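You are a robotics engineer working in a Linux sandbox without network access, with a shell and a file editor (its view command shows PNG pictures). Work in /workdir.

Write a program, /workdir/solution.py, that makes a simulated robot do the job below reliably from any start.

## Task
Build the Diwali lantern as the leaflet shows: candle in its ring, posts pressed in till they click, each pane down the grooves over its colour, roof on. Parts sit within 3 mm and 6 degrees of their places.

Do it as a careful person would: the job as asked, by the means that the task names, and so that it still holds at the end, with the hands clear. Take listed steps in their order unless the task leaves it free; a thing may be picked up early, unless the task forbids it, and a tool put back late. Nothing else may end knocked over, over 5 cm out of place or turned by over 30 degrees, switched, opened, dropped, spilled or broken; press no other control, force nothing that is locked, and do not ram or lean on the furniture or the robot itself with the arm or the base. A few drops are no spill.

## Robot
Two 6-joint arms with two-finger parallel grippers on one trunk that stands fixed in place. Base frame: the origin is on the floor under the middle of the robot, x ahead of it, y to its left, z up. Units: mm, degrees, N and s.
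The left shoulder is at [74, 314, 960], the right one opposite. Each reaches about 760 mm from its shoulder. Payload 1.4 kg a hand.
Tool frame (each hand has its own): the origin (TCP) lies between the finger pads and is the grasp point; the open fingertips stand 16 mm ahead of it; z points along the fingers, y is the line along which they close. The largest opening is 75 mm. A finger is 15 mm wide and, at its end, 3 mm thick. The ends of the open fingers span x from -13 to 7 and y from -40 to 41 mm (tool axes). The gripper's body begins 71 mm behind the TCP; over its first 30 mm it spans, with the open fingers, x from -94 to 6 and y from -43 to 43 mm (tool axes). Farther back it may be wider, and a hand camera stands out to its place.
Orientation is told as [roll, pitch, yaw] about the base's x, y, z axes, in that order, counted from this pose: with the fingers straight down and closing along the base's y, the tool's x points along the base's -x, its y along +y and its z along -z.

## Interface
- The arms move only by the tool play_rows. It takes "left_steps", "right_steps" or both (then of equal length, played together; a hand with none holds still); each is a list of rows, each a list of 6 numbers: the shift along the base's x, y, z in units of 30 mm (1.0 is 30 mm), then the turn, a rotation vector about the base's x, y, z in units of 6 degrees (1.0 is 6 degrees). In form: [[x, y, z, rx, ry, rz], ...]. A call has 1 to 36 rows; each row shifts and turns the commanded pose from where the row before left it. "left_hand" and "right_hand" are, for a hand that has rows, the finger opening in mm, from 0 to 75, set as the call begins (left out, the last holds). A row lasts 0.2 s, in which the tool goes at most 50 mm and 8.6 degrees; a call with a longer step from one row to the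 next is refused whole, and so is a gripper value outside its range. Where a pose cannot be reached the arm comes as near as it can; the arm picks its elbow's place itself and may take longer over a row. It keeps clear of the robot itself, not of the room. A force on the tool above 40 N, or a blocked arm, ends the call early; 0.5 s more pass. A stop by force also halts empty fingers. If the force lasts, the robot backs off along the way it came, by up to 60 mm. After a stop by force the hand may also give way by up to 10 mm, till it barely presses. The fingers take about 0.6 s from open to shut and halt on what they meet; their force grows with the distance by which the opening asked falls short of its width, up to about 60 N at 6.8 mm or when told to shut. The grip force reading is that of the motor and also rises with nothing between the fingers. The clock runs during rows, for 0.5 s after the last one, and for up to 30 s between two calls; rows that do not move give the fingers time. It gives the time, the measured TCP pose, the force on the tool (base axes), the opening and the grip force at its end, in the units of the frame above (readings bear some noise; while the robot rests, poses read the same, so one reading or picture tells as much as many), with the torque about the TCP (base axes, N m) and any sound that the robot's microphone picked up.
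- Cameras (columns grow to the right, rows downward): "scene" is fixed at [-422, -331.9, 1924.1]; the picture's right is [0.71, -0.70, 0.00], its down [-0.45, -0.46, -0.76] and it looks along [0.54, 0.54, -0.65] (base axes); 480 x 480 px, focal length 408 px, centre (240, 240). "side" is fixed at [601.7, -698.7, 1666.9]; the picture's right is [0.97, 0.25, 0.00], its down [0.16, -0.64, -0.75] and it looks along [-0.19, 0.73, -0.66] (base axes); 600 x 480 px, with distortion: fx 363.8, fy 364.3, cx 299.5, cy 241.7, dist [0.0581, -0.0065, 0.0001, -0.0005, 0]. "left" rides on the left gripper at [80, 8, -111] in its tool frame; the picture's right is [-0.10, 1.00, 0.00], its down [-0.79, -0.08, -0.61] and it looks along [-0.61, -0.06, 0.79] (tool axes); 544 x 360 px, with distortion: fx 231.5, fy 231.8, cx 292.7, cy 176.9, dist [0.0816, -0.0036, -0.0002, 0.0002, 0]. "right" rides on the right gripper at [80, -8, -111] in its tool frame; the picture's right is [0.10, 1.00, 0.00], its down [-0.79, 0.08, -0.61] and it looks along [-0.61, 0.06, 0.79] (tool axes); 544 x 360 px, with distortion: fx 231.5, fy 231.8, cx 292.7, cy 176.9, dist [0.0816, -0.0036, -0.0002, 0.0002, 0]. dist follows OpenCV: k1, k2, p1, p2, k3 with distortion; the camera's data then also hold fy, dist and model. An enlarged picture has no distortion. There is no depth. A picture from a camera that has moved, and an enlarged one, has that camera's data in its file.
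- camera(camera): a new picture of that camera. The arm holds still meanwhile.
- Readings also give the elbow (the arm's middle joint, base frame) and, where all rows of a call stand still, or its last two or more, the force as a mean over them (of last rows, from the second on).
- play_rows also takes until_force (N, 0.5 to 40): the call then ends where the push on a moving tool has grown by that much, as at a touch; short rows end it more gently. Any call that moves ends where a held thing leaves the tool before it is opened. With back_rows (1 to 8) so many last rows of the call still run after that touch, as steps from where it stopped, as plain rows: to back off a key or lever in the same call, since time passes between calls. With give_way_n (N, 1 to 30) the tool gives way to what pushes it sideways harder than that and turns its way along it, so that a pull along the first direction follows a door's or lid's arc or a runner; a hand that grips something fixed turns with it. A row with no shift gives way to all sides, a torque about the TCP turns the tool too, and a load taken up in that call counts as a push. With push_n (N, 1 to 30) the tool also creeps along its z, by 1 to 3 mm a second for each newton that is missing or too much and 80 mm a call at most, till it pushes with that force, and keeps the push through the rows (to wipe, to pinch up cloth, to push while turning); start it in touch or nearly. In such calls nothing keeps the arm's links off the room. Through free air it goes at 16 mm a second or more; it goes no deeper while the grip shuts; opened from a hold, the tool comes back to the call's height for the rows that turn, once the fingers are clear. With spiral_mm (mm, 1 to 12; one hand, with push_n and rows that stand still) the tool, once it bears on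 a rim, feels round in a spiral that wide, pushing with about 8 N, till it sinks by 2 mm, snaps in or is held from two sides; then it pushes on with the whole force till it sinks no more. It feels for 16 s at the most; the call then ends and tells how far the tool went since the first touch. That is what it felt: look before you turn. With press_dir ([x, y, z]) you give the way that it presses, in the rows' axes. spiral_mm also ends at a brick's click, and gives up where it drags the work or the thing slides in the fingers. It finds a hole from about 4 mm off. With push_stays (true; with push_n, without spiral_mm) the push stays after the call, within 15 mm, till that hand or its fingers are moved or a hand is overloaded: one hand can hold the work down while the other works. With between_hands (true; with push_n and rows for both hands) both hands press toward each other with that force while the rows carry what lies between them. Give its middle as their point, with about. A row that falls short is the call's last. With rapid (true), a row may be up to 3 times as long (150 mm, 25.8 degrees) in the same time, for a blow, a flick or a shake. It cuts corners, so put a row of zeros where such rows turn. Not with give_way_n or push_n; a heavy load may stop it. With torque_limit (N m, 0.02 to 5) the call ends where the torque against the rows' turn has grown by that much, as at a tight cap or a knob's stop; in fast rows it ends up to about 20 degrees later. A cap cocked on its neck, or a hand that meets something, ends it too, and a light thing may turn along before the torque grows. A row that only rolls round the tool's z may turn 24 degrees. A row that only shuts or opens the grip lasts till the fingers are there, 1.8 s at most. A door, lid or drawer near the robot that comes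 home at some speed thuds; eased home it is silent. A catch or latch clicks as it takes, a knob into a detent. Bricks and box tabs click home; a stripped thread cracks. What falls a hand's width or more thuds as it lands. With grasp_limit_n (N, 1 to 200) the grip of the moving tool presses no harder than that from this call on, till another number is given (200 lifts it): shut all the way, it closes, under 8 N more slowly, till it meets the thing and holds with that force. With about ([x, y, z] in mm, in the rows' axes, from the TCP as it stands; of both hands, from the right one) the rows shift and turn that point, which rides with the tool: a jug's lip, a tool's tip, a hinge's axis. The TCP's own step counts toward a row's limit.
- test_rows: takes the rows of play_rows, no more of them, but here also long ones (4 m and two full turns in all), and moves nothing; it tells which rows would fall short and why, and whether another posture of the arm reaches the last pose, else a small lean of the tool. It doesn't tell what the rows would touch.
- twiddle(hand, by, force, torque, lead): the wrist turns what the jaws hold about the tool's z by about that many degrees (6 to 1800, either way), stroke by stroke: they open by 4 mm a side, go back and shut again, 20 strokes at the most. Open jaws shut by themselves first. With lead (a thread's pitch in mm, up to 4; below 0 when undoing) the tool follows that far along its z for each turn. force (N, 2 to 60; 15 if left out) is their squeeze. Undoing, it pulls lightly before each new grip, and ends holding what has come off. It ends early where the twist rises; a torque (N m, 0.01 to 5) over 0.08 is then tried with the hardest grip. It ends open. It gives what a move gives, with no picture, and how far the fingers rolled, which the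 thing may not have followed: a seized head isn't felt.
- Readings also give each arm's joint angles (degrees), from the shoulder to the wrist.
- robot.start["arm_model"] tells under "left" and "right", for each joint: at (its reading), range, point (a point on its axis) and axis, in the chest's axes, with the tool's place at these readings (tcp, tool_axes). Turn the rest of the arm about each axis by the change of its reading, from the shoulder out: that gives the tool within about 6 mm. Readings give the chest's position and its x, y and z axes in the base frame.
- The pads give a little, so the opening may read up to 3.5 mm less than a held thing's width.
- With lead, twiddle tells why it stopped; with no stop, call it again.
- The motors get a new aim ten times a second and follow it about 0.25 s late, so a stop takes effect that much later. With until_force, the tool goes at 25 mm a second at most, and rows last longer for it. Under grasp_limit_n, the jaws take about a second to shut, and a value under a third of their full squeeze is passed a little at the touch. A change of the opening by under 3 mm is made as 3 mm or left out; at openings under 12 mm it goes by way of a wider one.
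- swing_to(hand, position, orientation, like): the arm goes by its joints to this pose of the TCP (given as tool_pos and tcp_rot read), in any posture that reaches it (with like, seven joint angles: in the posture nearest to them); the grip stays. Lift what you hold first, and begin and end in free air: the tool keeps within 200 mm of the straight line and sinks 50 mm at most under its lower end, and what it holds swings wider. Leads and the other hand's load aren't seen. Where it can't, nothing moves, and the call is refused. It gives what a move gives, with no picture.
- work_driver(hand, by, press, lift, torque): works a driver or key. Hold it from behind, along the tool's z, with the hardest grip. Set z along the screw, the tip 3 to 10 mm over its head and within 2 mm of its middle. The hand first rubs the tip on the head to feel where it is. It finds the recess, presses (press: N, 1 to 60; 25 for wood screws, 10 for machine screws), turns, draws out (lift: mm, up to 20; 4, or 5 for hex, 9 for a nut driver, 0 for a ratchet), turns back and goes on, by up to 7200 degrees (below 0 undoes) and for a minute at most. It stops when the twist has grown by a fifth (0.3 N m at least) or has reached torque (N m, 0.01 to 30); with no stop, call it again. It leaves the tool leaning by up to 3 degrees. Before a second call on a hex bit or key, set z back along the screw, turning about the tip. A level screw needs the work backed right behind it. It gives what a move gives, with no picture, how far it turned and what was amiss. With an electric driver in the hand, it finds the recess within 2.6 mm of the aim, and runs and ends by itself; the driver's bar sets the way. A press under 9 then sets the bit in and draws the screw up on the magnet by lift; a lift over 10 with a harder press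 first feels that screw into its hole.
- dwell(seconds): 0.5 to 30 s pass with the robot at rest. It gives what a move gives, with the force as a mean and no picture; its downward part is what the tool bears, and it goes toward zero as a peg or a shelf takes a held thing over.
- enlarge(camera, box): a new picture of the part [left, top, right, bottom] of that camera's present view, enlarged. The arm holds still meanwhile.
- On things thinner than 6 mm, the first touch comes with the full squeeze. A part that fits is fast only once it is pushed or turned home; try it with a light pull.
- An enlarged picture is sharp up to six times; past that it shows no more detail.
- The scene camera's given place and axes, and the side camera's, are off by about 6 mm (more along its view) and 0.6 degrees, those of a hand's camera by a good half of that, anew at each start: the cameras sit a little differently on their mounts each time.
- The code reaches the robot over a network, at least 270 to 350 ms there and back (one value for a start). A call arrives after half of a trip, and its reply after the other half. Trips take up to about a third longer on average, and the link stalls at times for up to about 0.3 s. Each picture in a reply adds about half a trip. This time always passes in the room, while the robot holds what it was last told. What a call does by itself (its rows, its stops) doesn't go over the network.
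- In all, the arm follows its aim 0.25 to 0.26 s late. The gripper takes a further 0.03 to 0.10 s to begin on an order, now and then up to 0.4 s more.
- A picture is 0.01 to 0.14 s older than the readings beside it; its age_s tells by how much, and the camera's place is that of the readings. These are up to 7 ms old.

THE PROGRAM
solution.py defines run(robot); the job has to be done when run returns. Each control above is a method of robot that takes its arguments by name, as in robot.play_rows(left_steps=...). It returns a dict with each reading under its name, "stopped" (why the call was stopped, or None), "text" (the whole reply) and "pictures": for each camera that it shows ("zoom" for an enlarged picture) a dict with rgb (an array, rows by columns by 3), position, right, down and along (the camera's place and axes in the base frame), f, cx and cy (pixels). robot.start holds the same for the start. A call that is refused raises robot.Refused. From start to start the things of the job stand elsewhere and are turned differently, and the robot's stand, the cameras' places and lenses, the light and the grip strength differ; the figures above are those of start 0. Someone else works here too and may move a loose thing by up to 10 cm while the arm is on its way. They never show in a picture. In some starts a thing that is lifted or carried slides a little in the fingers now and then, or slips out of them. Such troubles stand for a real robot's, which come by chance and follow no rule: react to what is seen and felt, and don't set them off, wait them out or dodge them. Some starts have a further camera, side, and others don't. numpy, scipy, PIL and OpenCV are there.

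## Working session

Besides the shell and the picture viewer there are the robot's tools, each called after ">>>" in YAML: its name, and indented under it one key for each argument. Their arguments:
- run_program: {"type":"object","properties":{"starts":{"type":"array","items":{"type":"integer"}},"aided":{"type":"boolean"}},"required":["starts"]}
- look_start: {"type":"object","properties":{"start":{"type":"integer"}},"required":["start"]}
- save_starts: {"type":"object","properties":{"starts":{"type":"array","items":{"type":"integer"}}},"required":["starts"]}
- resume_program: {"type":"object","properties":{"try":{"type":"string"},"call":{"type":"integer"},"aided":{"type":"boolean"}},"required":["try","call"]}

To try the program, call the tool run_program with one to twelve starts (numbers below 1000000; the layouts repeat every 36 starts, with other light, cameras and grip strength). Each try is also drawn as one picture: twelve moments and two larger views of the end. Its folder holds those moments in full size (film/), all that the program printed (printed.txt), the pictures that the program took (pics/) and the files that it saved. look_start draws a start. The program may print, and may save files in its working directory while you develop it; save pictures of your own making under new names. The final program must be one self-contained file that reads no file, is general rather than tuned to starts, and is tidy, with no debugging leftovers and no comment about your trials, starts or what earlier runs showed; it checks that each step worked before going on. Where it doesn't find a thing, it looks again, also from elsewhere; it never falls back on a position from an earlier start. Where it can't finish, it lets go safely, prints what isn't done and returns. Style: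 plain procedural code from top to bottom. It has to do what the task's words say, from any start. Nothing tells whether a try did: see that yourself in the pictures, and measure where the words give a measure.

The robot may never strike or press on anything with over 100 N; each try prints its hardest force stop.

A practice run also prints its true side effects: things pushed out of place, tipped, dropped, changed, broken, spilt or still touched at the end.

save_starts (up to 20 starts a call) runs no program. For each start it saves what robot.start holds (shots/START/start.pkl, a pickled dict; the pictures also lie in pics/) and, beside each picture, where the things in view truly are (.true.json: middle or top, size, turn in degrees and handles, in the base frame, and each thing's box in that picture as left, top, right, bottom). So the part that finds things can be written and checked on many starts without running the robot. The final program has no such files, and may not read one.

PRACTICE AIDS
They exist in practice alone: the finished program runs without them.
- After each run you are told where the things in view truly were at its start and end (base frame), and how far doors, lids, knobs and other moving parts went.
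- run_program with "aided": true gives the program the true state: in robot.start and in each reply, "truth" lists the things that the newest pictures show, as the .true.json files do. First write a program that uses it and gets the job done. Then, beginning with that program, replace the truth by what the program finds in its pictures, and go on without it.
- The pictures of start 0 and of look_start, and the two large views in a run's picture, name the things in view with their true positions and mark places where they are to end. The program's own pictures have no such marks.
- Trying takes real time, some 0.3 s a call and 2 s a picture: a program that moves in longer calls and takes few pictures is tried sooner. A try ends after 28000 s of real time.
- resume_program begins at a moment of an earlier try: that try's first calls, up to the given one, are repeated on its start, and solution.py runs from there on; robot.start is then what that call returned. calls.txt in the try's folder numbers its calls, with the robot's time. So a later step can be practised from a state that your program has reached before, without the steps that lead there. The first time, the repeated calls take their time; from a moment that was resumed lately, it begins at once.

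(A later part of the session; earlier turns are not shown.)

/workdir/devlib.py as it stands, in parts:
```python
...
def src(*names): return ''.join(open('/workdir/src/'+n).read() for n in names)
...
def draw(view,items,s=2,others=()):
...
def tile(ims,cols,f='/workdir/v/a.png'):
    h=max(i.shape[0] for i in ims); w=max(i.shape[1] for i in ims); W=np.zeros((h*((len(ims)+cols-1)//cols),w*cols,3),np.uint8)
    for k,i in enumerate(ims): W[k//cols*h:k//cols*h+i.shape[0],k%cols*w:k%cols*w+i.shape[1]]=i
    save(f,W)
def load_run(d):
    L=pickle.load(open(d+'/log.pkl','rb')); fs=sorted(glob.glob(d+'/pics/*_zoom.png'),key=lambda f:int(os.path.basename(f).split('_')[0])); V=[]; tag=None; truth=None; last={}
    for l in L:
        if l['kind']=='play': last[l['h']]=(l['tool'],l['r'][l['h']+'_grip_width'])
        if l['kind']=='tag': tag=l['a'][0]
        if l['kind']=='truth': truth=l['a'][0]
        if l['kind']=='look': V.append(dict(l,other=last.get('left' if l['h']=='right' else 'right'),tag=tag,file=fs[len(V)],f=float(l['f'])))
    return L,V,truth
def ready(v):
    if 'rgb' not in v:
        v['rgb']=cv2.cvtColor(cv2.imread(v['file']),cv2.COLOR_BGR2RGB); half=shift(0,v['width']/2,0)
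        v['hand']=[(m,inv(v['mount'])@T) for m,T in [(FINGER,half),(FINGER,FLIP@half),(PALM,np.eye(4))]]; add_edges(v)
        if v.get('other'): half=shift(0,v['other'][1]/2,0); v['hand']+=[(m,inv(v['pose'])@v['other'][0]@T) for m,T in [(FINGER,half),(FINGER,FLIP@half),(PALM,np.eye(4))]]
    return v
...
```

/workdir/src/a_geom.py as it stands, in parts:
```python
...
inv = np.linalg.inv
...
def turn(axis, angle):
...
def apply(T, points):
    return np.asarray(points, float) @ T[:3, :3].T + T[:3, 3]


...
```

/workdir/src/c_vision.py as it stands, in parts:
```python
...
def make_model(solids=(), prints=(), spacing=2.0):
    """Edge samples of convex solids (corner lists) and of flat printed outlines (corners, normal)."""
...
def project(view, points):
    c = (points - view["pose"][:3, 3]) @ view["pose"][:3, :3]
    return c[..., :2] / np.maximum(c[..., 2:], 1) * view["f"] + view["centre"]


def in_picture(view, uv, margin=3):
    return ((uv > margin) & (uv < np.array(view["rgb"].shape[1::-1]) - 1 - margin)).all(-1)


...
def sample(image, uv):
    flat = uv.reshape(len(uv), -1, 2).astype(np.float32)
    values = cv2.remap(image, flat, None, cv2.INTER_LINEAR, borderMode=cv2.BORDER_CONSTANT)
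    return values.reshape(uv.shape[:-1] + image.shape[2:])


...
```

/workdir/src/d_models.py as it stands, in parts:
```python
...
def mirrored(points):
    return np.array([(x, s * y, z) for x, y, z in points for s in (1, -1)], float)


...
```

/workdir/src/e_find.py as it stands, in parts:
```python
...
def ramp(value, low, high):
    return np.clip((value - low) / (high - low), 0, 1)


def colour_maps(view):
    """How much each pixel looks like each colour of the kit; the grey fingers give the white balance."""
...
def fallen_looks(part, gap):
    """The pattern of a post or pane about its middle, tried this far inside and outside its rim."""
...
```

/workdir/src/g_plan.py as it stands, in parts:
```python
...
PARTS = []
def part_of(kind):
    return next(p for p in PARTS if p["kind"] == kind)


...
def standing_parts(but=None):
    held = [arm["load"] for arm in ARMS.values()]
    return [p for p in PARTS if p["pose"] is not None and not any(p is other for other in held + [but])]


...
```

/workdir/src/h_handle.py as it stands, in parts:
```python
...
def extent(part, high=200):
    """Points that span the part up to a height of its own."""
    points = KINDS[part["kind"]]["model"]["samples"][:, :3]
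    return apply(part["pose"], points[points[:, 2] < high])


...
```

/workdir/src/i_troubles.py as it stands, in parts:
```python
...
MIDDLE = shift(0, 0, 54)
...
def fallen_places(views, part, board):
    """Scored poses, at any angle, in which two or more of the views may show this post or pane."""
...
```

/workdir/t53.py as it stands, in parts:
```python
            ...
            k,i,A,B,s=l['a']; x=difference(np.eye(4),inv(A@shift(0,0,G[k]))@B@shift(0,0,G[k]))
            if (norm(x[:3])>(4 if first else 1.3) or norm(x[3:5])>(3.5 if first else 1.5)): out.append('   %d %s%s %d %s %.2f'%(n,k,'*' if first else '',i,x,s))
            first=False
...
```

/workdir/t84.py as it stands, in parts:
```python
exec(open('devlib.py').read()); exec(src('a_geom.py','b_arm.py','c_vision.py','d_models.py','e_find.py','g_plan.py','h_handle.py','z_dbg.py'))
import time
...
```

>>> run_program:
  starts: [3,8]

```text
start 3: the program ran to its end; ended at 2376 s after 1331 calls; force stops 2, the hardest at 44 N; side effects: none; picture: runs/036_start3/film.png
truly, at the start (base frame, mm): lantern base middle [320.0, 122.0, 764.0], turned -1.0 degrees; battery candle middle [285.0, 410.0, 784.0], turned 160.0 degrees; pink lantern pane middle [243.0, -88.0, 807.0], turned -90.0 degrees; yellow lantern pane middle [343.0, -88.0, 807.0], turned -90.0 degrees; green lantern pane middle [393.0, -88.0, 807.0], turned -90.0 degrees; pink lantern pane middle [443.0, -88.0, 807.0], turned -90.0 degrees; yellow lantern pane middle [493.0, -88.0, 807.0], turned -90.0 degrees; green lantern pane middle [293.0, -88.0, 807.0], turned -90.0 degrees; lantern roof middle [378.0, -296.0, 790.0], turned -104.0 degrees; lantern post middle [297.0, 247.0, 818.0], turned -90.0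 degrees; lantern post middle [367.0, 247.0, 818.0], turned -90.0 degrees; lantern post middle [437.0, 247.0, 818.0], turned -90.0 degrees; lantern post middle [297.0, 307.0, 818.0], turned -90.0 degrees; lantern post middle [367.0, 307.0, 818.0], turned -90.0 degrees; lantern post middle [437.0, 307.0, 818.0], turned -90.0 degrees; cream parts board middle [367.0, 77.0, 759.0], turned -90.0 degrees
truly, at the end (base frame, mm): lantern base middle [389.0, 26.0, 764.0], turned -30.0 degrees; battery candle middle [388.0, 27.0, 798.0], turned 58.0 degrees; pink lantern pane middle [279.0, -71.0, 806.0], turned -107.0 degrees; yellow lantern pane middle [388.0, -35.0, 821.0], turned 0.0 degrees; green lantern pane middle [420.0, -52.0, 781.0], turned -32.0 degrees; pink lantern pane middle [340.0, -17.0, 821.0], turned -91.0 degrees; yellow lantern pane middle [406.0, 56.0, 801.0], turned -120.0 degrees; green lantern pane middle [296.0, -89.0, 807.0], turned -90.0 degrees; lantern roof middle [379.0, -296.0, 790.0], turned -104.0 degrees; lantern post middle [459.0, 26.0, 818.0], turned -31.0 degrees; lantern post middle [424.0, 87.0, 818.0], turned -91.0 degrees; lantern post middle [354.0, 87.0, 818.0], turned -91.0 degrees; lantern post middle [423.0, -35.0, 818.0], turned 149.0 degrees; lantern post middle [353.0, -34.0, 818.0], turned 89.0 degrees; lantern post middle [319.0, 27.0, 818.0], turned -91.0 degrees; teacloth middle [395.0, 583.0, 768.0], its own corners [[362.0, 568.0, 745.0], [431.0, 512.0, 746.0], [475.0, 652.0, 746.0], [305.0, 635.0, 746.0]], 29% lying open
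pane let fall at [248. -60. 983.]
Trying again: let fall
FAILED pane the pane was not found again
Trying again: the pane is not where it was
FAILED pane the pane was not found again
pane let fall at [341. -79. 993.]
Trying again: let fall
Trying again: the fingers missed the fallen pane
RECOVERED pane
pane let fall at [360. -37. 991.]
Trying again: let fall
Trying again: a move was cut short: stopped in row 19 (left hand): the force on the tool passed its limit at 40 N (the readings are from after the stop); the commanded pose is now the measured one
Trying again: the fingers missed the fallen pane
FAILED pane the pane was not found again
Trying again: a move was cut short: the hand met something
pane let fall at [342. -12. 983.]
Trying again: let fall
Trying again: the pane is not where it was
FAILED pane the pane was not found again
pane let fall at [397.  22. 972.]
Trying again: let fall
Trying again: the pane is not where it was
Trying again: the pane is not where it was
Trying again: the pane is not where it was
Trying again: the pane is not where it was
FAILED pane no hand can reach the fallen pane

start 8: the program ran to its end; ended at 1451 s after 854 calls; force stops 0; side effects: none; picture: runs/036_start8/film.png
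truly, at the start (base frame, mm): lantern base middle [491.0, 90.0, 764.0], turned -94.0 degrees; battery candle middle [476.0, 338.0, 784.0], turned -105.0 degrees; pink lantern pane middle [394.0, -147.0, 807.0], turned -90.0 degrees; yellow lantern pane middle [494.0, -147.0, 807.0], turned -90.0 degrees; green lantern pane middle [544.0, -147.0, 807.0], turned -90.0 degrees; pink lantern pane middle [594.0, -147.0, 807.0], turned -90.0 degrees; yellow lantern pane middle [644.0, -147.0, 807.0], turned -90.0 degrees; green lantern pane middle [444.0, -147.0, 807.0], turned -90.0 degrees; lantern roof middle [434.0, -329.0, 790.0], turned 70.0 degrees; lantern post middle [449.0, 188.0, 818.0], turned -90.0 degrees; lantern post middle [519.0, 188.0, 818.0], turned -90.0 degrees; lantern post middle [589.0, 188.0, 818.0], turned -90.0 degrees; lantern post middle [449.0, 248.0, 818.0], turned -90.0 degrees; lantern post middle [519.0, 248.0, 818.0], turned -90.0 degrees; lantern post middle [589.0, 248.0, 818.0], turned -90.0 degrees; teacloth middle [545.0, 533.0, 768.0], its own corners [[512.0, 518.0, 745.0], [581.0, 462.0, 746.0], [625.0, 602.0, 746.0], [455.0, 585.0, 746.0]], 29% lying open
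truly, at the end (base frame, mm): lantern base middle [436.0, 4.0, 764.0], turned -86.0 degrees; battery candle middle [436.0, 5.0, 798.0], turned -149.0 degrees; pink lantern pane middle [344.0, 40.0, 773.0], turned -122.0 degrees; yellow lantern pane middle [385.0, -30.0, 821.0], turned -56.0 degrees; green lantern pane middle [550.0, -136.0, 785.0], turned -90.0 degrees; pink lantern pane middle [447.0, -20.0, 793.0], turned -71.0 degrees; yellow lantern pane middle [486.0, 38.0, 821.0], turned -56.0 degrees; green lantern pane middle [450.0, -146.0, 785.0], turned -90.0 degrees; lantern roof middle [434.0, -330.0, 790.0], turned 70.0 degrees; lantern post middle [506.0, 9.0, 818.0], turned -86.0 degrees; lantern post middle [466.0, 67.0, 818.0], turned -86.0 degrees; lantern post middle [397.0, 62.0, 818.0], turned -86.0 degrees; lantern post middle [475.0, -54.0, 818.0], turned -86.0 degrees; lantern post middle [405.0, -59.0, 818.0], turned -86.0 degrees; lantern post middle [366.0, -1.0, 818.0], turned -146.0 degrees; cream parts board middle [519.0, 17.0, 759.0], turned -90.0 degrees
pane let fall at [376. -43. 991.]
Trying again: let fall
FAILED pane the pane was not found again
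pane let fall at [ 434. -128.  989.]
Trying again: let fall
FAILED pane the pane was not found again
Trying again: the pane is not where it was
FAILED pane the pane was not found again
pane let fall at [ 520. -141.  990.]
Trying again: let fall
Trying again: the fingers missed the fallen pane
RECOVERED pane
pane let fall at [424. -14. 983.]
Trying again: let fall
Trying again: the fingers missed the fallen pane
FAILED pane the pane was not found again
```

```bash
cd /workdir && cat > t85.py <<'E'
import sys
exec(open('devlib.py').read()); exec(src('a_geom.py','b_arm.py','c_vision.py','d_models.py','e_find.py','g_plan.py','z_dbg.py'))
# first wide views of each search
ims=[]
for d in sys.argv[1:]:
    L,V,_=load_run(d); new=False;n=0
    for l in L:
        n+= l['kind'] in ('play','look')
        if l['kind']=='retry': new=l['a'][0]
        if l['kind']=='state' and new:
            parts,part,vs=l['a']; print(d,n,new[:40],part['kind'],part['colour'],[v[0] for v in vs])
            if new=='let fall':
                for i,_,_ in (vs[0],vs[2]):
                    im=cv2.cvtColor(cv2.imread(V[i]['file']),cv2.COLOR_BGR2RGB)[:200,60:490]; im=np.ascontiguousarray(im); cv2.putText(im,'%s %d %s'%(d[-2:],i,part['colour']),(5,15),0,.5,(255,255,255),1); ims.append(im)
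            new=False
tile(ims,4)
E
python t85.py runs/036_start3 runs/036_start8
```

```text
runs/036_start3 299 let fall pane pink [107, 108, 109, 110]
runs/036_start3 389 the pane is not where it was pane green [148, 149, 150, 151]
runs/036_start3 478 let fall pane yellow [186, 187, 188, 189]
runs/036_start3 528 the fingers missed the fallen pane pane yellow [206, 207, 208, 209]
runs/036_start3 604 let fall pane green [230, 231, 232, 233]
runs/036_start3 716 the fingers missed the fallen pane pane green [275, 276, 277, 278]
runs/036_start3 825 let fall pane pink [320, 321, 322, 323]
runs/036_start3 848 the pane is not where it was pane green [327, 328, 329, 330]
runs/036_start3 956 let fall pane yellow [374, 375, 376, 377]
runs/036_start3 1049 the pane is not where it was pane yellow [417, 418, 419, 420]
runs/036_start3 1144 the pane is not where it was pane green [461, 462, 463, 464]
runs/036_start3 1232 the pane is not where it was pane green [501, 502, 503, 504]
runs/036_start3 1323 the pane is not where it was pane green [543, 544, 545, 546]
runs/036_start8 284 let fall pane pink [96, 97, 98, 99]
runs/036_start8 382 let fall pane green [139, 140, 141, 142]
runs/036_start8 480 the pane is not where it was pane yellow [185, 186, 187, 188]
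runs/036_start8 589 let fall pane green [233, 234, 235, 236]
runs/036_start8 618 the fingers missed the fallen pane pane green [242, 243, 244, 245]
runs/036_start8 667 let fall pane pink [257, 258, 259, 260]
runs/036_start8 746 the fingers missed the fallen pane pane pink [291, 292, 293, 294]
```

View /workdir/v/a.png

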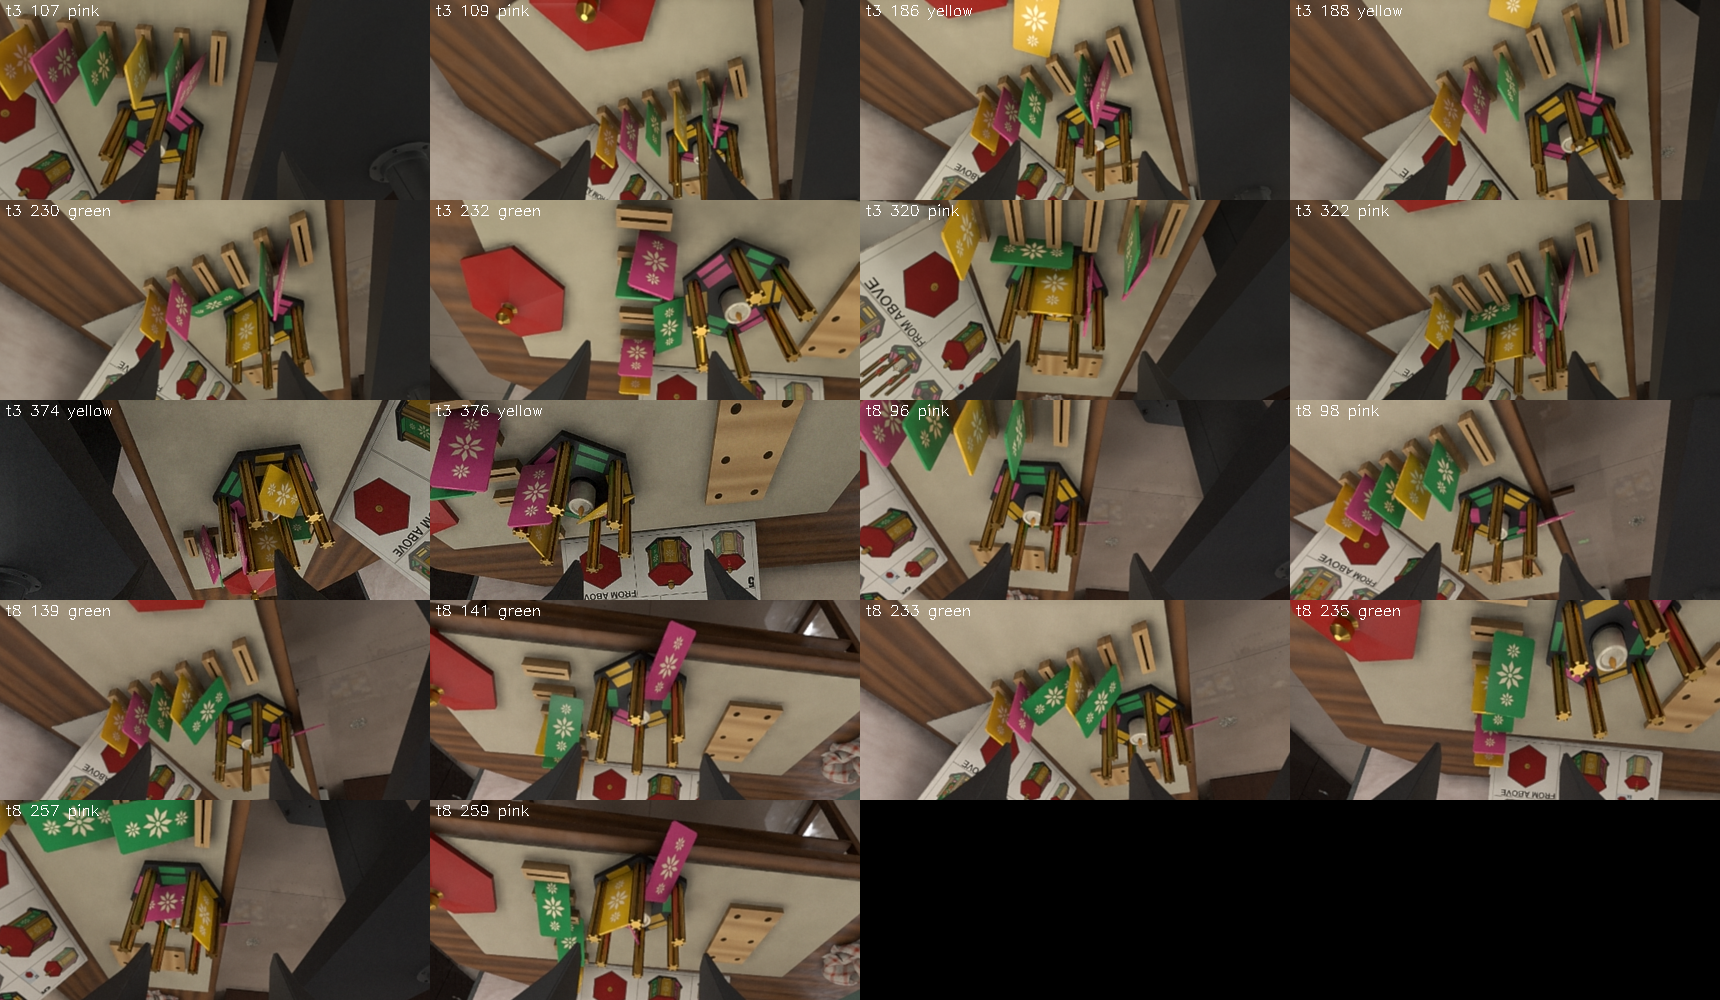

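```bash
cd /workdir && python show.py 036_start8 locate,standing,plan,retry,place,failed,meet 284 330 | cut -c1-150;  python show.py 036_start8 locate,plan,retry,failed,meet,play 589 667 | cut -c1-170 | grep -v "w 75.0 None \[\]"
```

```text
284 place pane 0.42 P(378.0 -96.0 810.3 y0.0 l0.0)
284 place pane 0.37 P(638.0 36.0 810.3 y60.0 l0.0)
284 place pane 0.37 P(370.0 -68.0 810.3 y0.0 l0.0)
284 place pane 0.35 P(386.0 -28.0 810.3 y150.0 l0.0)
284 place pane 0.33 P(350.0 -84.0 810.3 y120.0 l0.0)
284 place pane 0.32 P(386.0 -92.0 810.3 y60.0 l0.0)
284 place pane 0.31 P(662.0 44.0 810.3 y90.0 l0.0)
284 place pane 0.30 P(410.0 -148.0 810.3 y0.0 l0.0)
284 place pane 0.29 P(422.0 -88.0 810.3 y150.0 l0.0)
284 place pane 0.27 P(366.0 -44.0 810.3 y150.0 l0.0)
284 place pane 0.25 P(402.0 -8.0 810.3 y150.0 l0.0)
284 place pane 0.21 P(430.0 -116.0 810.3 y150.0 l0.0)
284 place pane 0.20 P(438.0 -60.0 810.3 y150.0 l0.0)
284 place pane 0.20 P(446.0 -88.0 810.3 y60.0 l0.0)
284 place pane 0.17 P(354.0 -68.0 810.3 y150.0 l0.0)
284 place pane 0.08 P(400.5 41.5 747.4 y150.2 l77.8)
284 place pane 0.08 P(471.2 -30.8 752.5 y-13.9 l133.0)
284 place pane 0.07 P(400.7 38.9 758.6 y-24.5 l144.6)
284 place pane 0.07 P(336.7 50.4 747.7 y-106.4 l129.0)
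284 place pane 0.06 P(473.2 4.5 753.4 y169.9 l35.9)
284 place pane 0.06 P(402.8 9.9 788.0 y133.2 l144.0)
284 place pane 0.05 P(379.4 -13.2 814.3 y154.3 l135.0)
284 place pane 0.04 P(481.4 -8.0 755.6 y164.3 l98.7)
286 standing pane 100 P(378.0 -96.0 756.3 y0.0 l0.0) P(384.7 -92.0 756.9 y-2.0 l7.7) 0.20
288 standing pane 101 P(638.0 36.0 756.3 y60.0 l0.0) P(649.5 36.8 759.3 y59.5 l3.4) 0.13
290 standing pane 102 P(370.0 -68.0 756.3 y0.0 l0.0) P(373.1 -60.1 757.4 y-3.0 l5.4) 0.14
300 place pane 0.43 P(378.0 -132.0 810.3 y150.0 l0.0)
300 place pane 0.39 P(406.0 -116.0 810.3 y150.0 l0.0)
300 place pane 0.37 P(366.0 -96.0 810.3 y0.0 l0.0)
300 place pane 0.37 P(350.0 24.0 810.3 y90.0 l0.0)
300 place pane 0.35 P(382.0 -116.0 810.3 y60.0 l0.0)
300 place pane 0.33 P(402.0 -28.0 810.3 y90.0 l0.0)
300 place pane 0.32 P(398.0 24.0 810.3 y90.0 l0.0)
300 place pane 0.29 P(402.0 -144.0 810.3 y150.0 l0.0)
300 place pane 0.28 P(430.0 -104.0 810.3 y150.0 l0.0)
300 place pane 0.28 P(442.0 -64.0 810.3 y150.0 l0.0)
300 place pane 0.28 P(358.0 -124.0 810.3 y150.0 l0.0)
300 place pane 0.26 P(434.0 -124.0 810.3 y90.0 l0.0)
300 place pane 0.23 P(430.0 -28.0 810.3 y90.0 l0.0)
300 place pane 0.22 P(450.0 -52.0 810.3 y120.0 l0.0)
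300 place pane 0.22 P(422.0 -72.0 810.3 y120.0 l0.0)
300 place pane 0.16 P(467.9 -22.0 781.6 y-19.4 l45.4)
300 place pane 0.08 P(386.5 30.3 756.8 y-57.2 l21.4)
300 place pane 0.07 P(340.8 50.3 742.7 y-136.5 l122.5)
300 place pane 0.05 P(406.0 41.8 750.4 y143.2 l133.6)
300 place pane 0.04 P(461.9 -39.3 772.9 y-27.3 l167.8)
300 place pane 0.04 P(385.3 12.2 775.1 y153.7 l25.0)
300 place pane 0.04 P(490.8 -7.1 744.4 y150.7 l73.7)
300 place pane 0.03 P(449.4 -67.6 802.9 y-27.2 l15.3)
302 standing pane 108 P(378.0 -132.0 756.3 y150.0 l0.0) P(368.6 -124.7 756.2 y149.8 l5.4) 0.06
304 standing pane 109 P(406.0 -116.0 756.3 y150.0 l0.0) P(413.7 -116.0 756.6 y147.6 l4.5) 0.10
306 standing pane 110 P(366.0 -96.0 756.3 y0.0 l0.0) P(376.8 -97.1 756.7 y-0.9 l2.9) 0.10
308 locate pane 111 P(475.5 18.8 749.1 y-17.8 l49.2) P(486.2 13.5 749.2 y-21.6 l49.7) [0.5]
320 place pane 0.45 P(298.0 96.0 810.3 y0.0 l0.0)
320 place pane 0.44 P(354.0 48.0 810.3 y30.0 l0.0)
320 place pane 0.44 P(622.0 112.0 810.3 y0.0 l0.0)
320 place pane 0.41 P(630.0 60.0 810.3 y0.0 l0.0)
320 place pane 0.40 P(634.0 32.0 810.3 y150.0 l0.0)
320 place pane 0.38 P(302.0 136.0 810.3 y150.0 l0.0)
320 place pane 0.38 P(322.0 64.0 810.3 y90.0 l0.0)
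320 place pane 0.38 P(646.0 120.0 810.3 y30.0 l0.0)
320 place pane 0.36 P(342.0 84.0 810.3 y30.0 l0.0)
320 place pane 0.35 P(614.0 48.0 810.3 y90.0 l0.0)
320 place pane 0.31 P(654.0 48.0 810.3 y30.0 l0.0)
320 place pane 0.30 P(658.0 40.0 810.3 y60.0 l0.0)
320 place pane 0.29 P(446.0 24.0 810.3 y90.0 l0.0)
320 place pane 0.29 P(654.0 68.0 810.3 y150.0 l0.0)
320 place pane 0.29 P(630.0 84.0 810.3 y30.0 l0.0)
320 place pane 0.33 P(332.2 38.2 757.8 y-158.5 l107.9)
320 place pane 0.32 P(329.6 45.1 764.6 y-156.8 l72.4)
320 place pane 0.32 P(329.5 45.4 764.8 y-156.5 l72.5)
320 place pane 0.29 P(306.7 60.0 795.7 y23.7 l143.3)
320 place pane 0.27 P(312.9 40.5 764.3 y-161.5 l141.8)
320 place pane 0.21 P(358.8 46.6 761.2 y35.5 l130.8)
320 place pane 0.20 P(350.6 5.4 759.0 y-86.8 l41.5)
320 place pane 0.12 P(330.6 42.5 761.9 y132.7 l140.9)
322 standing pane 118 P(298.0 96.0 756.3 y0.0 l0.0) P(303.5 105.4 755.9 y-3.0 l6.6) 0.19
324 standing pane 119 P(354.0 48.0 756.3 y30.0 l0.0) P(348.3 43.9 756.6 y34.9 l3.3) 0.19
326 standing pane 120 P(622.0 112.0 756.3 y0.0 l0.0) P(633.8 114.4 758.7 y1.5 l5.8) 0.18
328 locate pane 121 P(295.3 82.7 780.7 y-172.6 l113.7) P(296.7 80.3 781.2 y-163.2 l110.5) [0.3]
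330 locate pane 122 P(294.1 100.1 840.6 y17.1 l140.5) P(283.6 97.4 839.7 y13.3 l140.1) [0.1]
590 play right t1004 [ 467.7 -139.5  954.8] F [-2.4 -1.5 -1.5] w 75.1 None []
592 play right t1006 [ 456.3 -193.5  954. ] F [4.9 1.6 1.5] w 75.1 None []
594 play right t1008 [ 495.3 -189.5  956.2] F [-4.8 -0.9 -1.5] w 75.1 None []
596 play right t1010 [ 363.2 -283.2 1028.6] F [1.3 0.1 0.8] w 75.1 None []
597 locate pane 240 P(433.3 -131.3 770.3 y-6.3 l31.8) P(434.7 -131.4 769.1 y-8.4 l33.7) [0.8]
597 plan fallen 8.89 right P(451.3 -132.6 810.6 y172.8 l168.6) P(434.7 -131.4 769.1 y-8.4 l33.7)
598 play right t1014 [ 450.5 -131.4  857. ] F [ 0.  -0.2  1.2] w 72.1 None []
599 locate pane 241 P(434.7 -131.4 769.1 y-8.4 l33.7) P(432.6 -126.9 773.1 y-7.2 l32.9) [0.9]
600 play right t1018 [ 448.9 -129.3  815.3] F [-0.4  0.1  0.6] w 72.1 None []
601 play right t1019 [ 444.5 -130.5  808.6] F [-0.8 -0.1  0.2] w 72.1 None []
602 play right t1024 [ 440.  -126.5  809.1] F [-3.  -0.5  1.4] w 0.0 None []
603 play right t1025 [ 439.5 -125.   809.1] F [-0.6  1.2  1.7] w 0.0 None []
604 play right t1028 [ 440.  -126.8  808.4] F [-1.9 -0.6  1.5] w 74.5 None []
605 play right t1029 [ 440.1 -127.1  866.8] F [ 0.   0.7 -1.3] w 74.8 None []
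605 retry the fingers missed the fallen pane
606 play left t1031 [ 300.2  135.6 1029. ] F [1.4 0.1 0.2] w 75.1 None []
607 play left t1033 [ 302.4  134.8 1030.8] F [ 2.5 -2.   1.7] w 75.1 None []
608 play right t1034 [ 440.2 -127.   867.2] F [ 0.9  1.1 -1. ] w 74.8 None []
609 play right t1036 [ 441.  -126.6  929.4] F [-1.4 -0.3 -1. ] w 74.8 None []
610 play right t1040 [ 362.9 -281.  1027. ] F [ 2.3 -0.5  1.1] w 74.8 None []
612 play right t1044 [ 239.8  -69.6 1023.8] F [-1.2 -1.5 -2.8] w 74.8 None []
614 play right t1046 [ 240.6 -139.3 1025.9] F [-1.1 -0.3 -0.4] w 74.8 None []
616 play left t1050 [288.8 428.1 999.6] F [-1.8 -0.6 -1.5] w 75.1 None []
617 play right t1052 [ 237.6    2.7 1025.2] F [-0.9 -2.3 -2.5] w 74.8 None []
619 play right t1060 [ 471.  -170.   954.1] F [-4.8 -1.5 -1.4] w 74.8 None []
620 plan pane 14.80 right 20 0
621 play right t1062 [ 486.7 -151.5  894.7] F [0.1 0.8 0.9] w 74.8 None []
623 play right t1066 [ 486.8 -152.3  842. ] F [ 1.4 -0.1  0.3] w 74.8 None []
624 play right t1069 [ 486.7 -152.   841.9] F [-0.1 -1.7  2.3] w 55.9 None []
625 play right t1070 [ 486.3 -152.8  874. ] F [ 0.5  0.5 -1.9] w 55.9 None []
626 play right t1072 [ 488.6 -152.   996.1] F [-5.4 -2.8 -2.9] w 55.9 None []
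628 play left t1078 [ 391.7  181.4 1029.9] F [-0.8  0.7  0. ] w 75.1 None []
629 play right t1080 [377.3 -35.7 998.9] F [1.3 1.6 0.6] w 55.9 None []
631 play right t1083 [376.8 -37.6 980.2] F [-0.5  1.   1.1] w 55.9 None []
634 play right t1087 [377.4 -34.8 976.3] F [0.8 1.  0.8] w 55.9 None []
637 play right t1090 [377.4 -34.4 956.8] F [ 0.5 -0.3  1.5] w 55.9 None []
638 play right t1092 [375.9 -34.4 901.6] F [-0.4 -0.1  0.5] w 55.9 None []
639 play right t1094 [375.6 -34.1 901.6] F [0.6 1.1 0. ] w 55.9 None []
640 play right t1096 [374.5 -34.5 898.9] F [ 0.5 -0.2  1.3] w 75.1 None []
641 play right t1097 [373.3 -34.2 922.2] F [ 0.2  0.  -1. ] w 75.1 None []
642 play right t1098 [372.9 -33.8 926.3] F [ 0.8 -0.4 -0.6] w 75.1 None []
643 plan pane 13.83 right 45 0
644 play right t1102 [ 579.1 -154.6  891.4] F [1.7 0.5 0.6] w 75.1 None []
646 play right t1106 [ 583.9 -153.9  842.5] F [-0.8 -0.8  0.5] w 75.1 None []
647 play right t1109 [ 583.7 -153.2  841.4] F [-0.7 -0.3  1.9] w 56.2 None []
648 play right t1110 [ 582.1 -153.8  873.3] F [ 0.3 -0.1 -0.7] w 56.2 None []
649 play right t1112 [ 583.7 -153.7  988.9] F [-0.5 -0.5 -1.8] w 56.2 None []
651 play right t1114 [424.6 -13.5 983.3] F [ 2.4  1.6 -0.4] w 56.2 None []
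652 play right t1116 [424.1 -14.  983.3] F [1.1 2.  1.2] w 75.1 None []
652 retry let fall
653 play left t1118 [ 394.2  178.  1028.1] F [1.8 0.  1.7] w 75.1 None []
654 play left t1120 [ 395.   175.8 1028.9] F [ 3.  -0.4  1.5] w 75.1 None []
655 play right t1122 [423.2 -14.6 982.5] F [2.7 1.6 0.2] w 75.1 None []
656 play right t1123 [423.  -14.7 982.5] F [1.2 2.1 1.1] w 75.1 None []
657 play right t1125 [423.  -14.8 982.5] F [1.8 1.3 0.5] w 75.1 None []
658 play right t1126 [ 422.4  -14.  1007.5] F [-0.4 -1.  -0.3] w 75.1 None []
659 play right t1127 [ 421.6  -13.  1008.6] F [ 1.   1.6 -0.6] w 75.1 None []
660 play right t1132 [ 361.6 -210.8 1021.3] F [-2.9  0.2 -0.7] w 75.1 None []
662 play right t1134 [ 301.1 -140.  1023.7] F [2.1 0.8 2. ] w 75.1 None []
664 play right t1138 [ 238.6    1.5 1020.8] F [-0.2 -1.2 -0.7] w 75.1 None []
666 play right t1139 [ 239.6  -68.5 1023.2] F [-0.2  1.3  0.6] w 75.1 None []
```

```bash
cd /workdir && ls px*.py; cat px2.py | head -50; ls runs/030*; tail -3 runs/030_start14/calls.txt; python show.py 036_start3 locate,plan,retry,failed,meet,play 500 580 | cut -c1-170 | grep -v "w 7[45].. None \[\]"
```

```text
px.py
px2.py
px3.py
def run(robot):
    import pickle
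    TR={14:[(433,91,771),(365,56,777),(423,-224,777),(369,-60,768)],22:[(506,346,763),(584,88,763),(539,-31,763)],32:[(381,89,771),(554,-62,763),(333,-54,773),(430,-26,763),(393,-141,773)]}
    s=min({14:337,22:280,32:322.6}.items(),key=lambda i:abs(i[1]-robot.start['time_s']))[0]
    arms,parts=pickle.load(open('/workdir/runs/030_start%d/state.pkl'%s,'rb'))
    ARMS.update(arms); PARTS.extend(parts); take_readings(robot.start)
    for h in HANDS: ARMS[h]['command']=pose_in(robot.start,h)
    for t in TR[s]:
        t=np.array(t,float); hand='left' if t[1]>0 else 'right'
        for d,tilt,dist in ((0,20,360),(45,15,400),(-45,25,330)):
            T=viewpoint(hand,t,bearing(hand,t)+d,tilt,dist)
            if slack(hand,T,columns_of(standing_parts()))<5: continue
            travel(robot,hand,T); dbg('tag','wide'); look(robot,hand); dbg('tag','zoom'); look(robot,hand,t+ring(80,0,8))
    dump()
runs/030_start14:
calls.txt
film
film.png
log.pkl
pics
printed.txt
solution.py
state.pkl

runs/030_start22:
calls.txt
film
film.png
log.pkl
pics
printed.txt
solution.py
state.pkl

runs/030_start32:
calls.txt
film
film.png
log.pkl
pics
printed.txt
solution.py
state.pkl
175 334.5 s play_rows
176 334.9 s enlarge
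177 337.1 s play_rows
508 locate pane 204 P(303.3 -214.2 751.3 y-30.8 l89.4) P(302.6 -214.2 755.2 y-164.1 l90.7) [0.9]
508 plan fallen -1.11 right P(346.3 -162.0 765.7 y-129.9 l165.7) P(302.6 -214.2 755.2 y-164.1 l90.7)
509 play right t894 [ 347.2 -160.4  811.6] F [0.2 1.  1.8] w 72.0 None []
510 locate pane 205 P(302.6 -214.2 755.2 y-164.1 l90.7) P(302.6 -214.9 755.5 y-122.2 l91.1) [1.]
511 play right t897 [ 352.7 -156.4  774.1] F [-2.3 -2.7  8.8] w 72.0 None []
512 play right t898 [ 354.  -156.8  773.3] F [-4.6 -3.1 11.3] w 72.0 None []
513 play right t905 [ 342.  -148.4  774.2] F [-9.5 -0.2 12.4] w 34.8 None []
514 play right t907 [ 345.6 -149.1  774.9] F [ 0.  -1.6  2.3] w 16.5 None []
516 retry the fingers missed the fallen pane
536 locate pane 213 P(372.4 -133.3 751.7 y91.0 l91.5) P(370.3 -135.0 753.6 y178.2 l89.7) [0.8]
536 plan fallen 0.81 right P(350.6 -158.7 763.6 y-130.0 l150.3) P(370.3 -135.0 753.6 y178.2 l89.7)
537 play right t949 [ 350.9 -158.5  808.2] F [-0.1  0.5  2. ] w 71.6 None []
538 locate pane 214 P(370.3 -135.0 753.6 y178.2 l89.7) P(370.9 -132.8 754.2 y-122.7 l89.5) [0.9]
539 play right t952 [ 352.  -154.3  769.6] F [-3.5 -2.1  9.1] w 71.6 None []
540 play right t954 [ 352.8 -155.8  769.5] F [-3.4 -1.1 12. ] w 71.6 None []
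541 play right t956 [ 354.  -154.4  769.6] F [-2.3 -2.  10.4] w 55.9 None []
542 play right t958 [ 353.3 -155.8  806.5] F [-0.2  0.1 -1.9] w 55.9 None []
543 play right t960 [ 353.2 -157.5 1001. ] F [ 0.4  1.3 -0.1] w 55.9 None []
544 locate pane 215 P(370.6 -136.6 985.3 y-135.1 l88.9) P(371.2 -136.9 985.1 y-113.5 l88.9) [0.8]
544 plan pass 119 27.04 P(433.2 1.3 1027.4 y113.4 l37.9) P(7.1 -0.0 86.2 y-0.0 l135.0) P(-15.4 -0.1 27.6 y1.3 l120.7)
546 play right t972 [ 421.7  -13.6 1051.4] F [-0.5 -0.7 -0.1] w 55.9 None []
548 locate pane 216 P(432.6 0.3 1025.2 y113.6 l37.8) P(433.4 0.4 1031.2 y113.6 l37.9) [0.9]
550 meet [ 0.   0.3  1.1 -0.5 -0.2  0.1]
551 play left t985 [ 378.6    6.8 1098.5] F [-0.7  0.3 -0.1] w 56.0 None []
555 play left t995 [ 341.9  128.7 1018.3] F [-1.   1.6 -0.1] w 56.0 None []
556 locate pane 217 P(321.3 140.1 934.6 y149.5 l19.9) P(319.3 141.1 933.7 y150.1 l19.6) [0.9]
558 play left t1003 [358.7  15.1 995.6] F [-0.5  0.8  0.1] w 56.0 None []
560 play left t1006 [358.5  16.  980.4] F [-0.1  0.2  0.7] w 56.0 None []
563 play left t1009 [356.6  14.3 980.8] F [-0.1 -0.2  1. ] w 56.0 None []
566 play left t1013 [358.   15.1 980.5] F [-0.4 -0.5  0. ] w 56.0 None []
569 play left t1017 [358.9  13.  979.7] F [-0.8 -0.5  0.6] w 56.0 None []
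572 play left t1021 [357.9  13.1 957.6] F [ 0.1 -0.8  1.4] w 56.0 None []
573 play left t1023 [357.5  13.5 902.5] F [ 0.  -0.2  0.6] w 56.0 None []
574 play left t1024 [357.2  13.3 901.4] F [-0.3 -1.1 -0.1] w 56.0 None []
578 plan pane 14.50 left 25 0
```

```bash
cd /workdir && cat > new1.py <<'E'
def outside(view, shapes, margin=0):
    """A map of the pixels that none of these convex sets of points covers."""
    free = np.ones(view["rgb"].shape[:2], np.float32)
    for points in shapes:
        points = points[apply(inv(view["pose"]), points)[:, 2] > 15]
        if len(points):
            cv2.fillConvexPoly(free, cv2.convexHull(project(view, points).astype(np.int32)), 0)
    return cv2.erode(free, np.ones((2 * margin + 1,) * 2))


def without_known(view, part):
    """The view with the known parts blanked out, but for where the missing part's colour shows in front of them."""
    base, maps = part_of("base"), colour_maps(view)
    hue = lambda p: p["colour"] or "yellow"
    others = [p for p in standing_parts() if p is not base]
    marks = [apply(base["pose"] @ turn("z", 60 * k), mirrored([(40, 20, 0), (74, 20, 0)])) for k in range(6) if base["marks"][k] == hue(part)]
    free = outside(view, marks + [extent(p) for p in others if hue(p) == hue(part)], 3)
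    free *= np.maximum(outside(view, map(extent, others)), maps[part["colour"] or "brass"] > 0.3)
    return dict(view, maps={name: image * free for name, image in maps.items()})

def match(views, pattern, poses, least=1):
    roots, weights = np.zeros(len(poses)), np.zeros(len(poses))
    middles = poses[:, :3] @ np.r_[pattern[0][2].mean(0), 1]
    for view in views:
        maps = colour_maps(view)
        score, weight = np.ones(len(poses)), in_picture(view, project(view, middles)).astype(float)
        for colour, wanted, points in pattern:
            live = np.flatnonzero((score > 0.05) & (weight > 0))
            for some in np.array_split(live, len(live) // 20000 + 1) if len(live) else ():
                uv = project(view, points @ poses[some, :3, :3].transpose(0, 2, 1) + poses[some, None, :3, 3])
                free = sample(maps["open"], uv).mean(1)
                share = sample(maps[colour], uv).mean(1) / (free + 1e-6)
                score[some] *= share if wanted else 1 - 0.7 * share
                if wanted: weight[some] = np.minimum(weight[some], ramp(free, 0.2, 0.8))
        roots, weights = roots + weight * np.sqrt(score), weights + weight
    return (roots / np.maximum(weights, least)) ** 2
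E
cat > t86.py <<'E'
import sys
exec(open('devlib.py').read()); exec(src('a_geom.py','b_arm.py','c_vision.py','d_models.py','e_find.py','g_plan.py','h_handle.py','i_troubles.py','z_dbg.py'))
import time
np.set_printoptions(precision=0,suppress=True,linewidth=220)
if 'new' in sys.argv: exec(open('new1.py').read())
def episodes(d):
    L,V,_=load_run(d); out=[]
    for l in L:
        if l['kind']=='retry': out.append([l['a'][0]])
        if l['kind']=='state': out[-1].append(l['a'])
    return V,[e[1:] for e in out if e[0]=='let fall']
ims=[]
for d in ('runs/036_start3','runs/036_start8'):
    V,E=episodes(d)
    for e in E:
        parts,part,_=e[0]; PARTS[:]=parts
        ids=e[0][2]+(e[2][2][::2] if len(e)>2 else []); vs=[]
        for i,pose,w in ids:
            v=dict(ready(V[i]),pose=pose,white=w); vs.append(without_known(v,part) if 'new' in sys.argv else without_known(v))
        t0=time.time(); R=sorted(fallen_places(vs,part,parts[0]['pose'][2,3]-14),key=lambda r:-r[0]); print(d,part['colour'],[int(v['id']) for v in vs],'%.1fs'%(time.time()-t0))
        for s,T in R[:3]: print('   %.2f'%s,apply(T,(0,0,54)),T[:3,2]*100,T[:3,0]*100)
        T=R[0][1]; row=[]
        for v in sorted(vs,key=lambda v:-match([v],fallen_looks(part,3),(T@MIDDLE)[None])[0])[:4]:
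            c=np.clip(project(v,apply(T,(0,0,54))),(60,60),(484,300)).astype(int)*2
            row.append(draw(v,[(make_model([mirrored([(x,28,z) for x in(-1.7,1.7) for z in(0,107)])],spacing=1),T,(255,255,255))],2)[c[1]-120:c[1]+120,c[0]-110:c[0]+110])
        ims.append(np.hstack(row))
tile(ims,2)
E
python t86.py new
```

```text
runs/036_start3 pink [107, 108, 109, 110, 124, 126, 128] 3.7s
   0.33 [291. -55. 784.] [29. -2. 96.] [ 95. -13. -29.]
   0.33 [290. -92. 804.] [11. 20. 97.] [-95.  31.   5.]
   0.31 [297. -34. 864.] [-23.  97.   8.] [  -4.    7. -100.]
runs/036_start3 yellow [186, 187, 188, 189] 2.1s
   0.55 [ 336. -176.  755.] [62. 78.  3.] [ 6. -9. 99.]
   0.35 [ 337. -176.  754.] [-62. -78.  -4.] [ -5.   9. -99.]
   0.33 [ 337. -176.  754.] [-62. -78.  -3.] [ 5. -9. 99.]
runs/036_start3 green [230, 231, 232, 233, 251, 253, 255] 3.4s
   0.54 [410. -27. 768.] [99. 15.  3.] [  8. -40. -91.]
   0.43 [427. -25. 767.] [ 97.  19. -18.] [ 8. 44. 89.]
   0.38 [455. -21. 754.] [-88. -15.  44.] [34. 45. 83.]
runs/036_start3 pink [320, 321, 322, 323] 2.3s
   0.22 [317.  -3. 780.] [  8. -40.  91.] [-58. -76. -29.]
   0.18 [359.  15. 808.] [-13. -97.  22.] [-79.  24.  56.]
   0.16 [339. -10. 816.] [-24.  -7. -97.] [-95. -18.  25.]
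runs/036_start3 yellow [374, 375, 376, 377, 395, 397, 399] 3.8s
   0.27 [409.  36. 775.] [ 74. -32. -59.] [ 18. -75.  63.]
   0.26 [426.  -5. 823.] [ 78.  55. -29.] [-61.  59. -53.]
   0.26 [405. -17. 831.] [-14. -24.  96.] [-38. -88. -27.]
runs/036_start8 pink [96, 97, 98, 99, 112, 114, 116] 3.0s
   0.25 [358.  34. 755.] [-49. -59.  65.] [-47. -45. -76.]
   0.17 [353.  31. 779.] [ 73.  23. -64.] [-17. -85. -50.]
   0.14 [349.  26. 764.] [ 85. -24.  46.] [-23.  63.  74.]
runs/036_start8 green [139, 140, 141, 142, 159, 161, 163] 3.8s
   0.65 [ 462. -132.  814.] [-54.   6. -84.] [ 84.  -9. -54.]
   0.20 [ 474. -147.  807.] [ 72. -39.  58.] [ 59. -10. -80.]
   0.20 [ 428. -113.  824.] [ 19. -26.  95.] [51. 85. 13.]
runs/036_start8 green [233, 234, 235, 236] 2.7s
   0.68 [ 461. -132.  819.] [-55.   7. -83.] [ 83.  -7. -56.]
   0.67 [ 462. -132.  819.] [55. -7. 83.] [ 83.  -7. -56.]
   0.67 [ 462. -132.  819.] [55. -7. 83.] [ 83.  -7. -56.]
runs/036_start8 pink [257, 258, 259, 260, 278, 280, 282] 3.1s
   0.34 [347.  35. 771.] [ 85. -34.  40.] [-17.  53.  83.]
   0.32 [365.  55. 764.] [-57.  -3.  82.] [-19.  98.  -9.]
   0.28 [356.  31. 760.] [ 66.  49. -56.] [37. 44. 82.]
```

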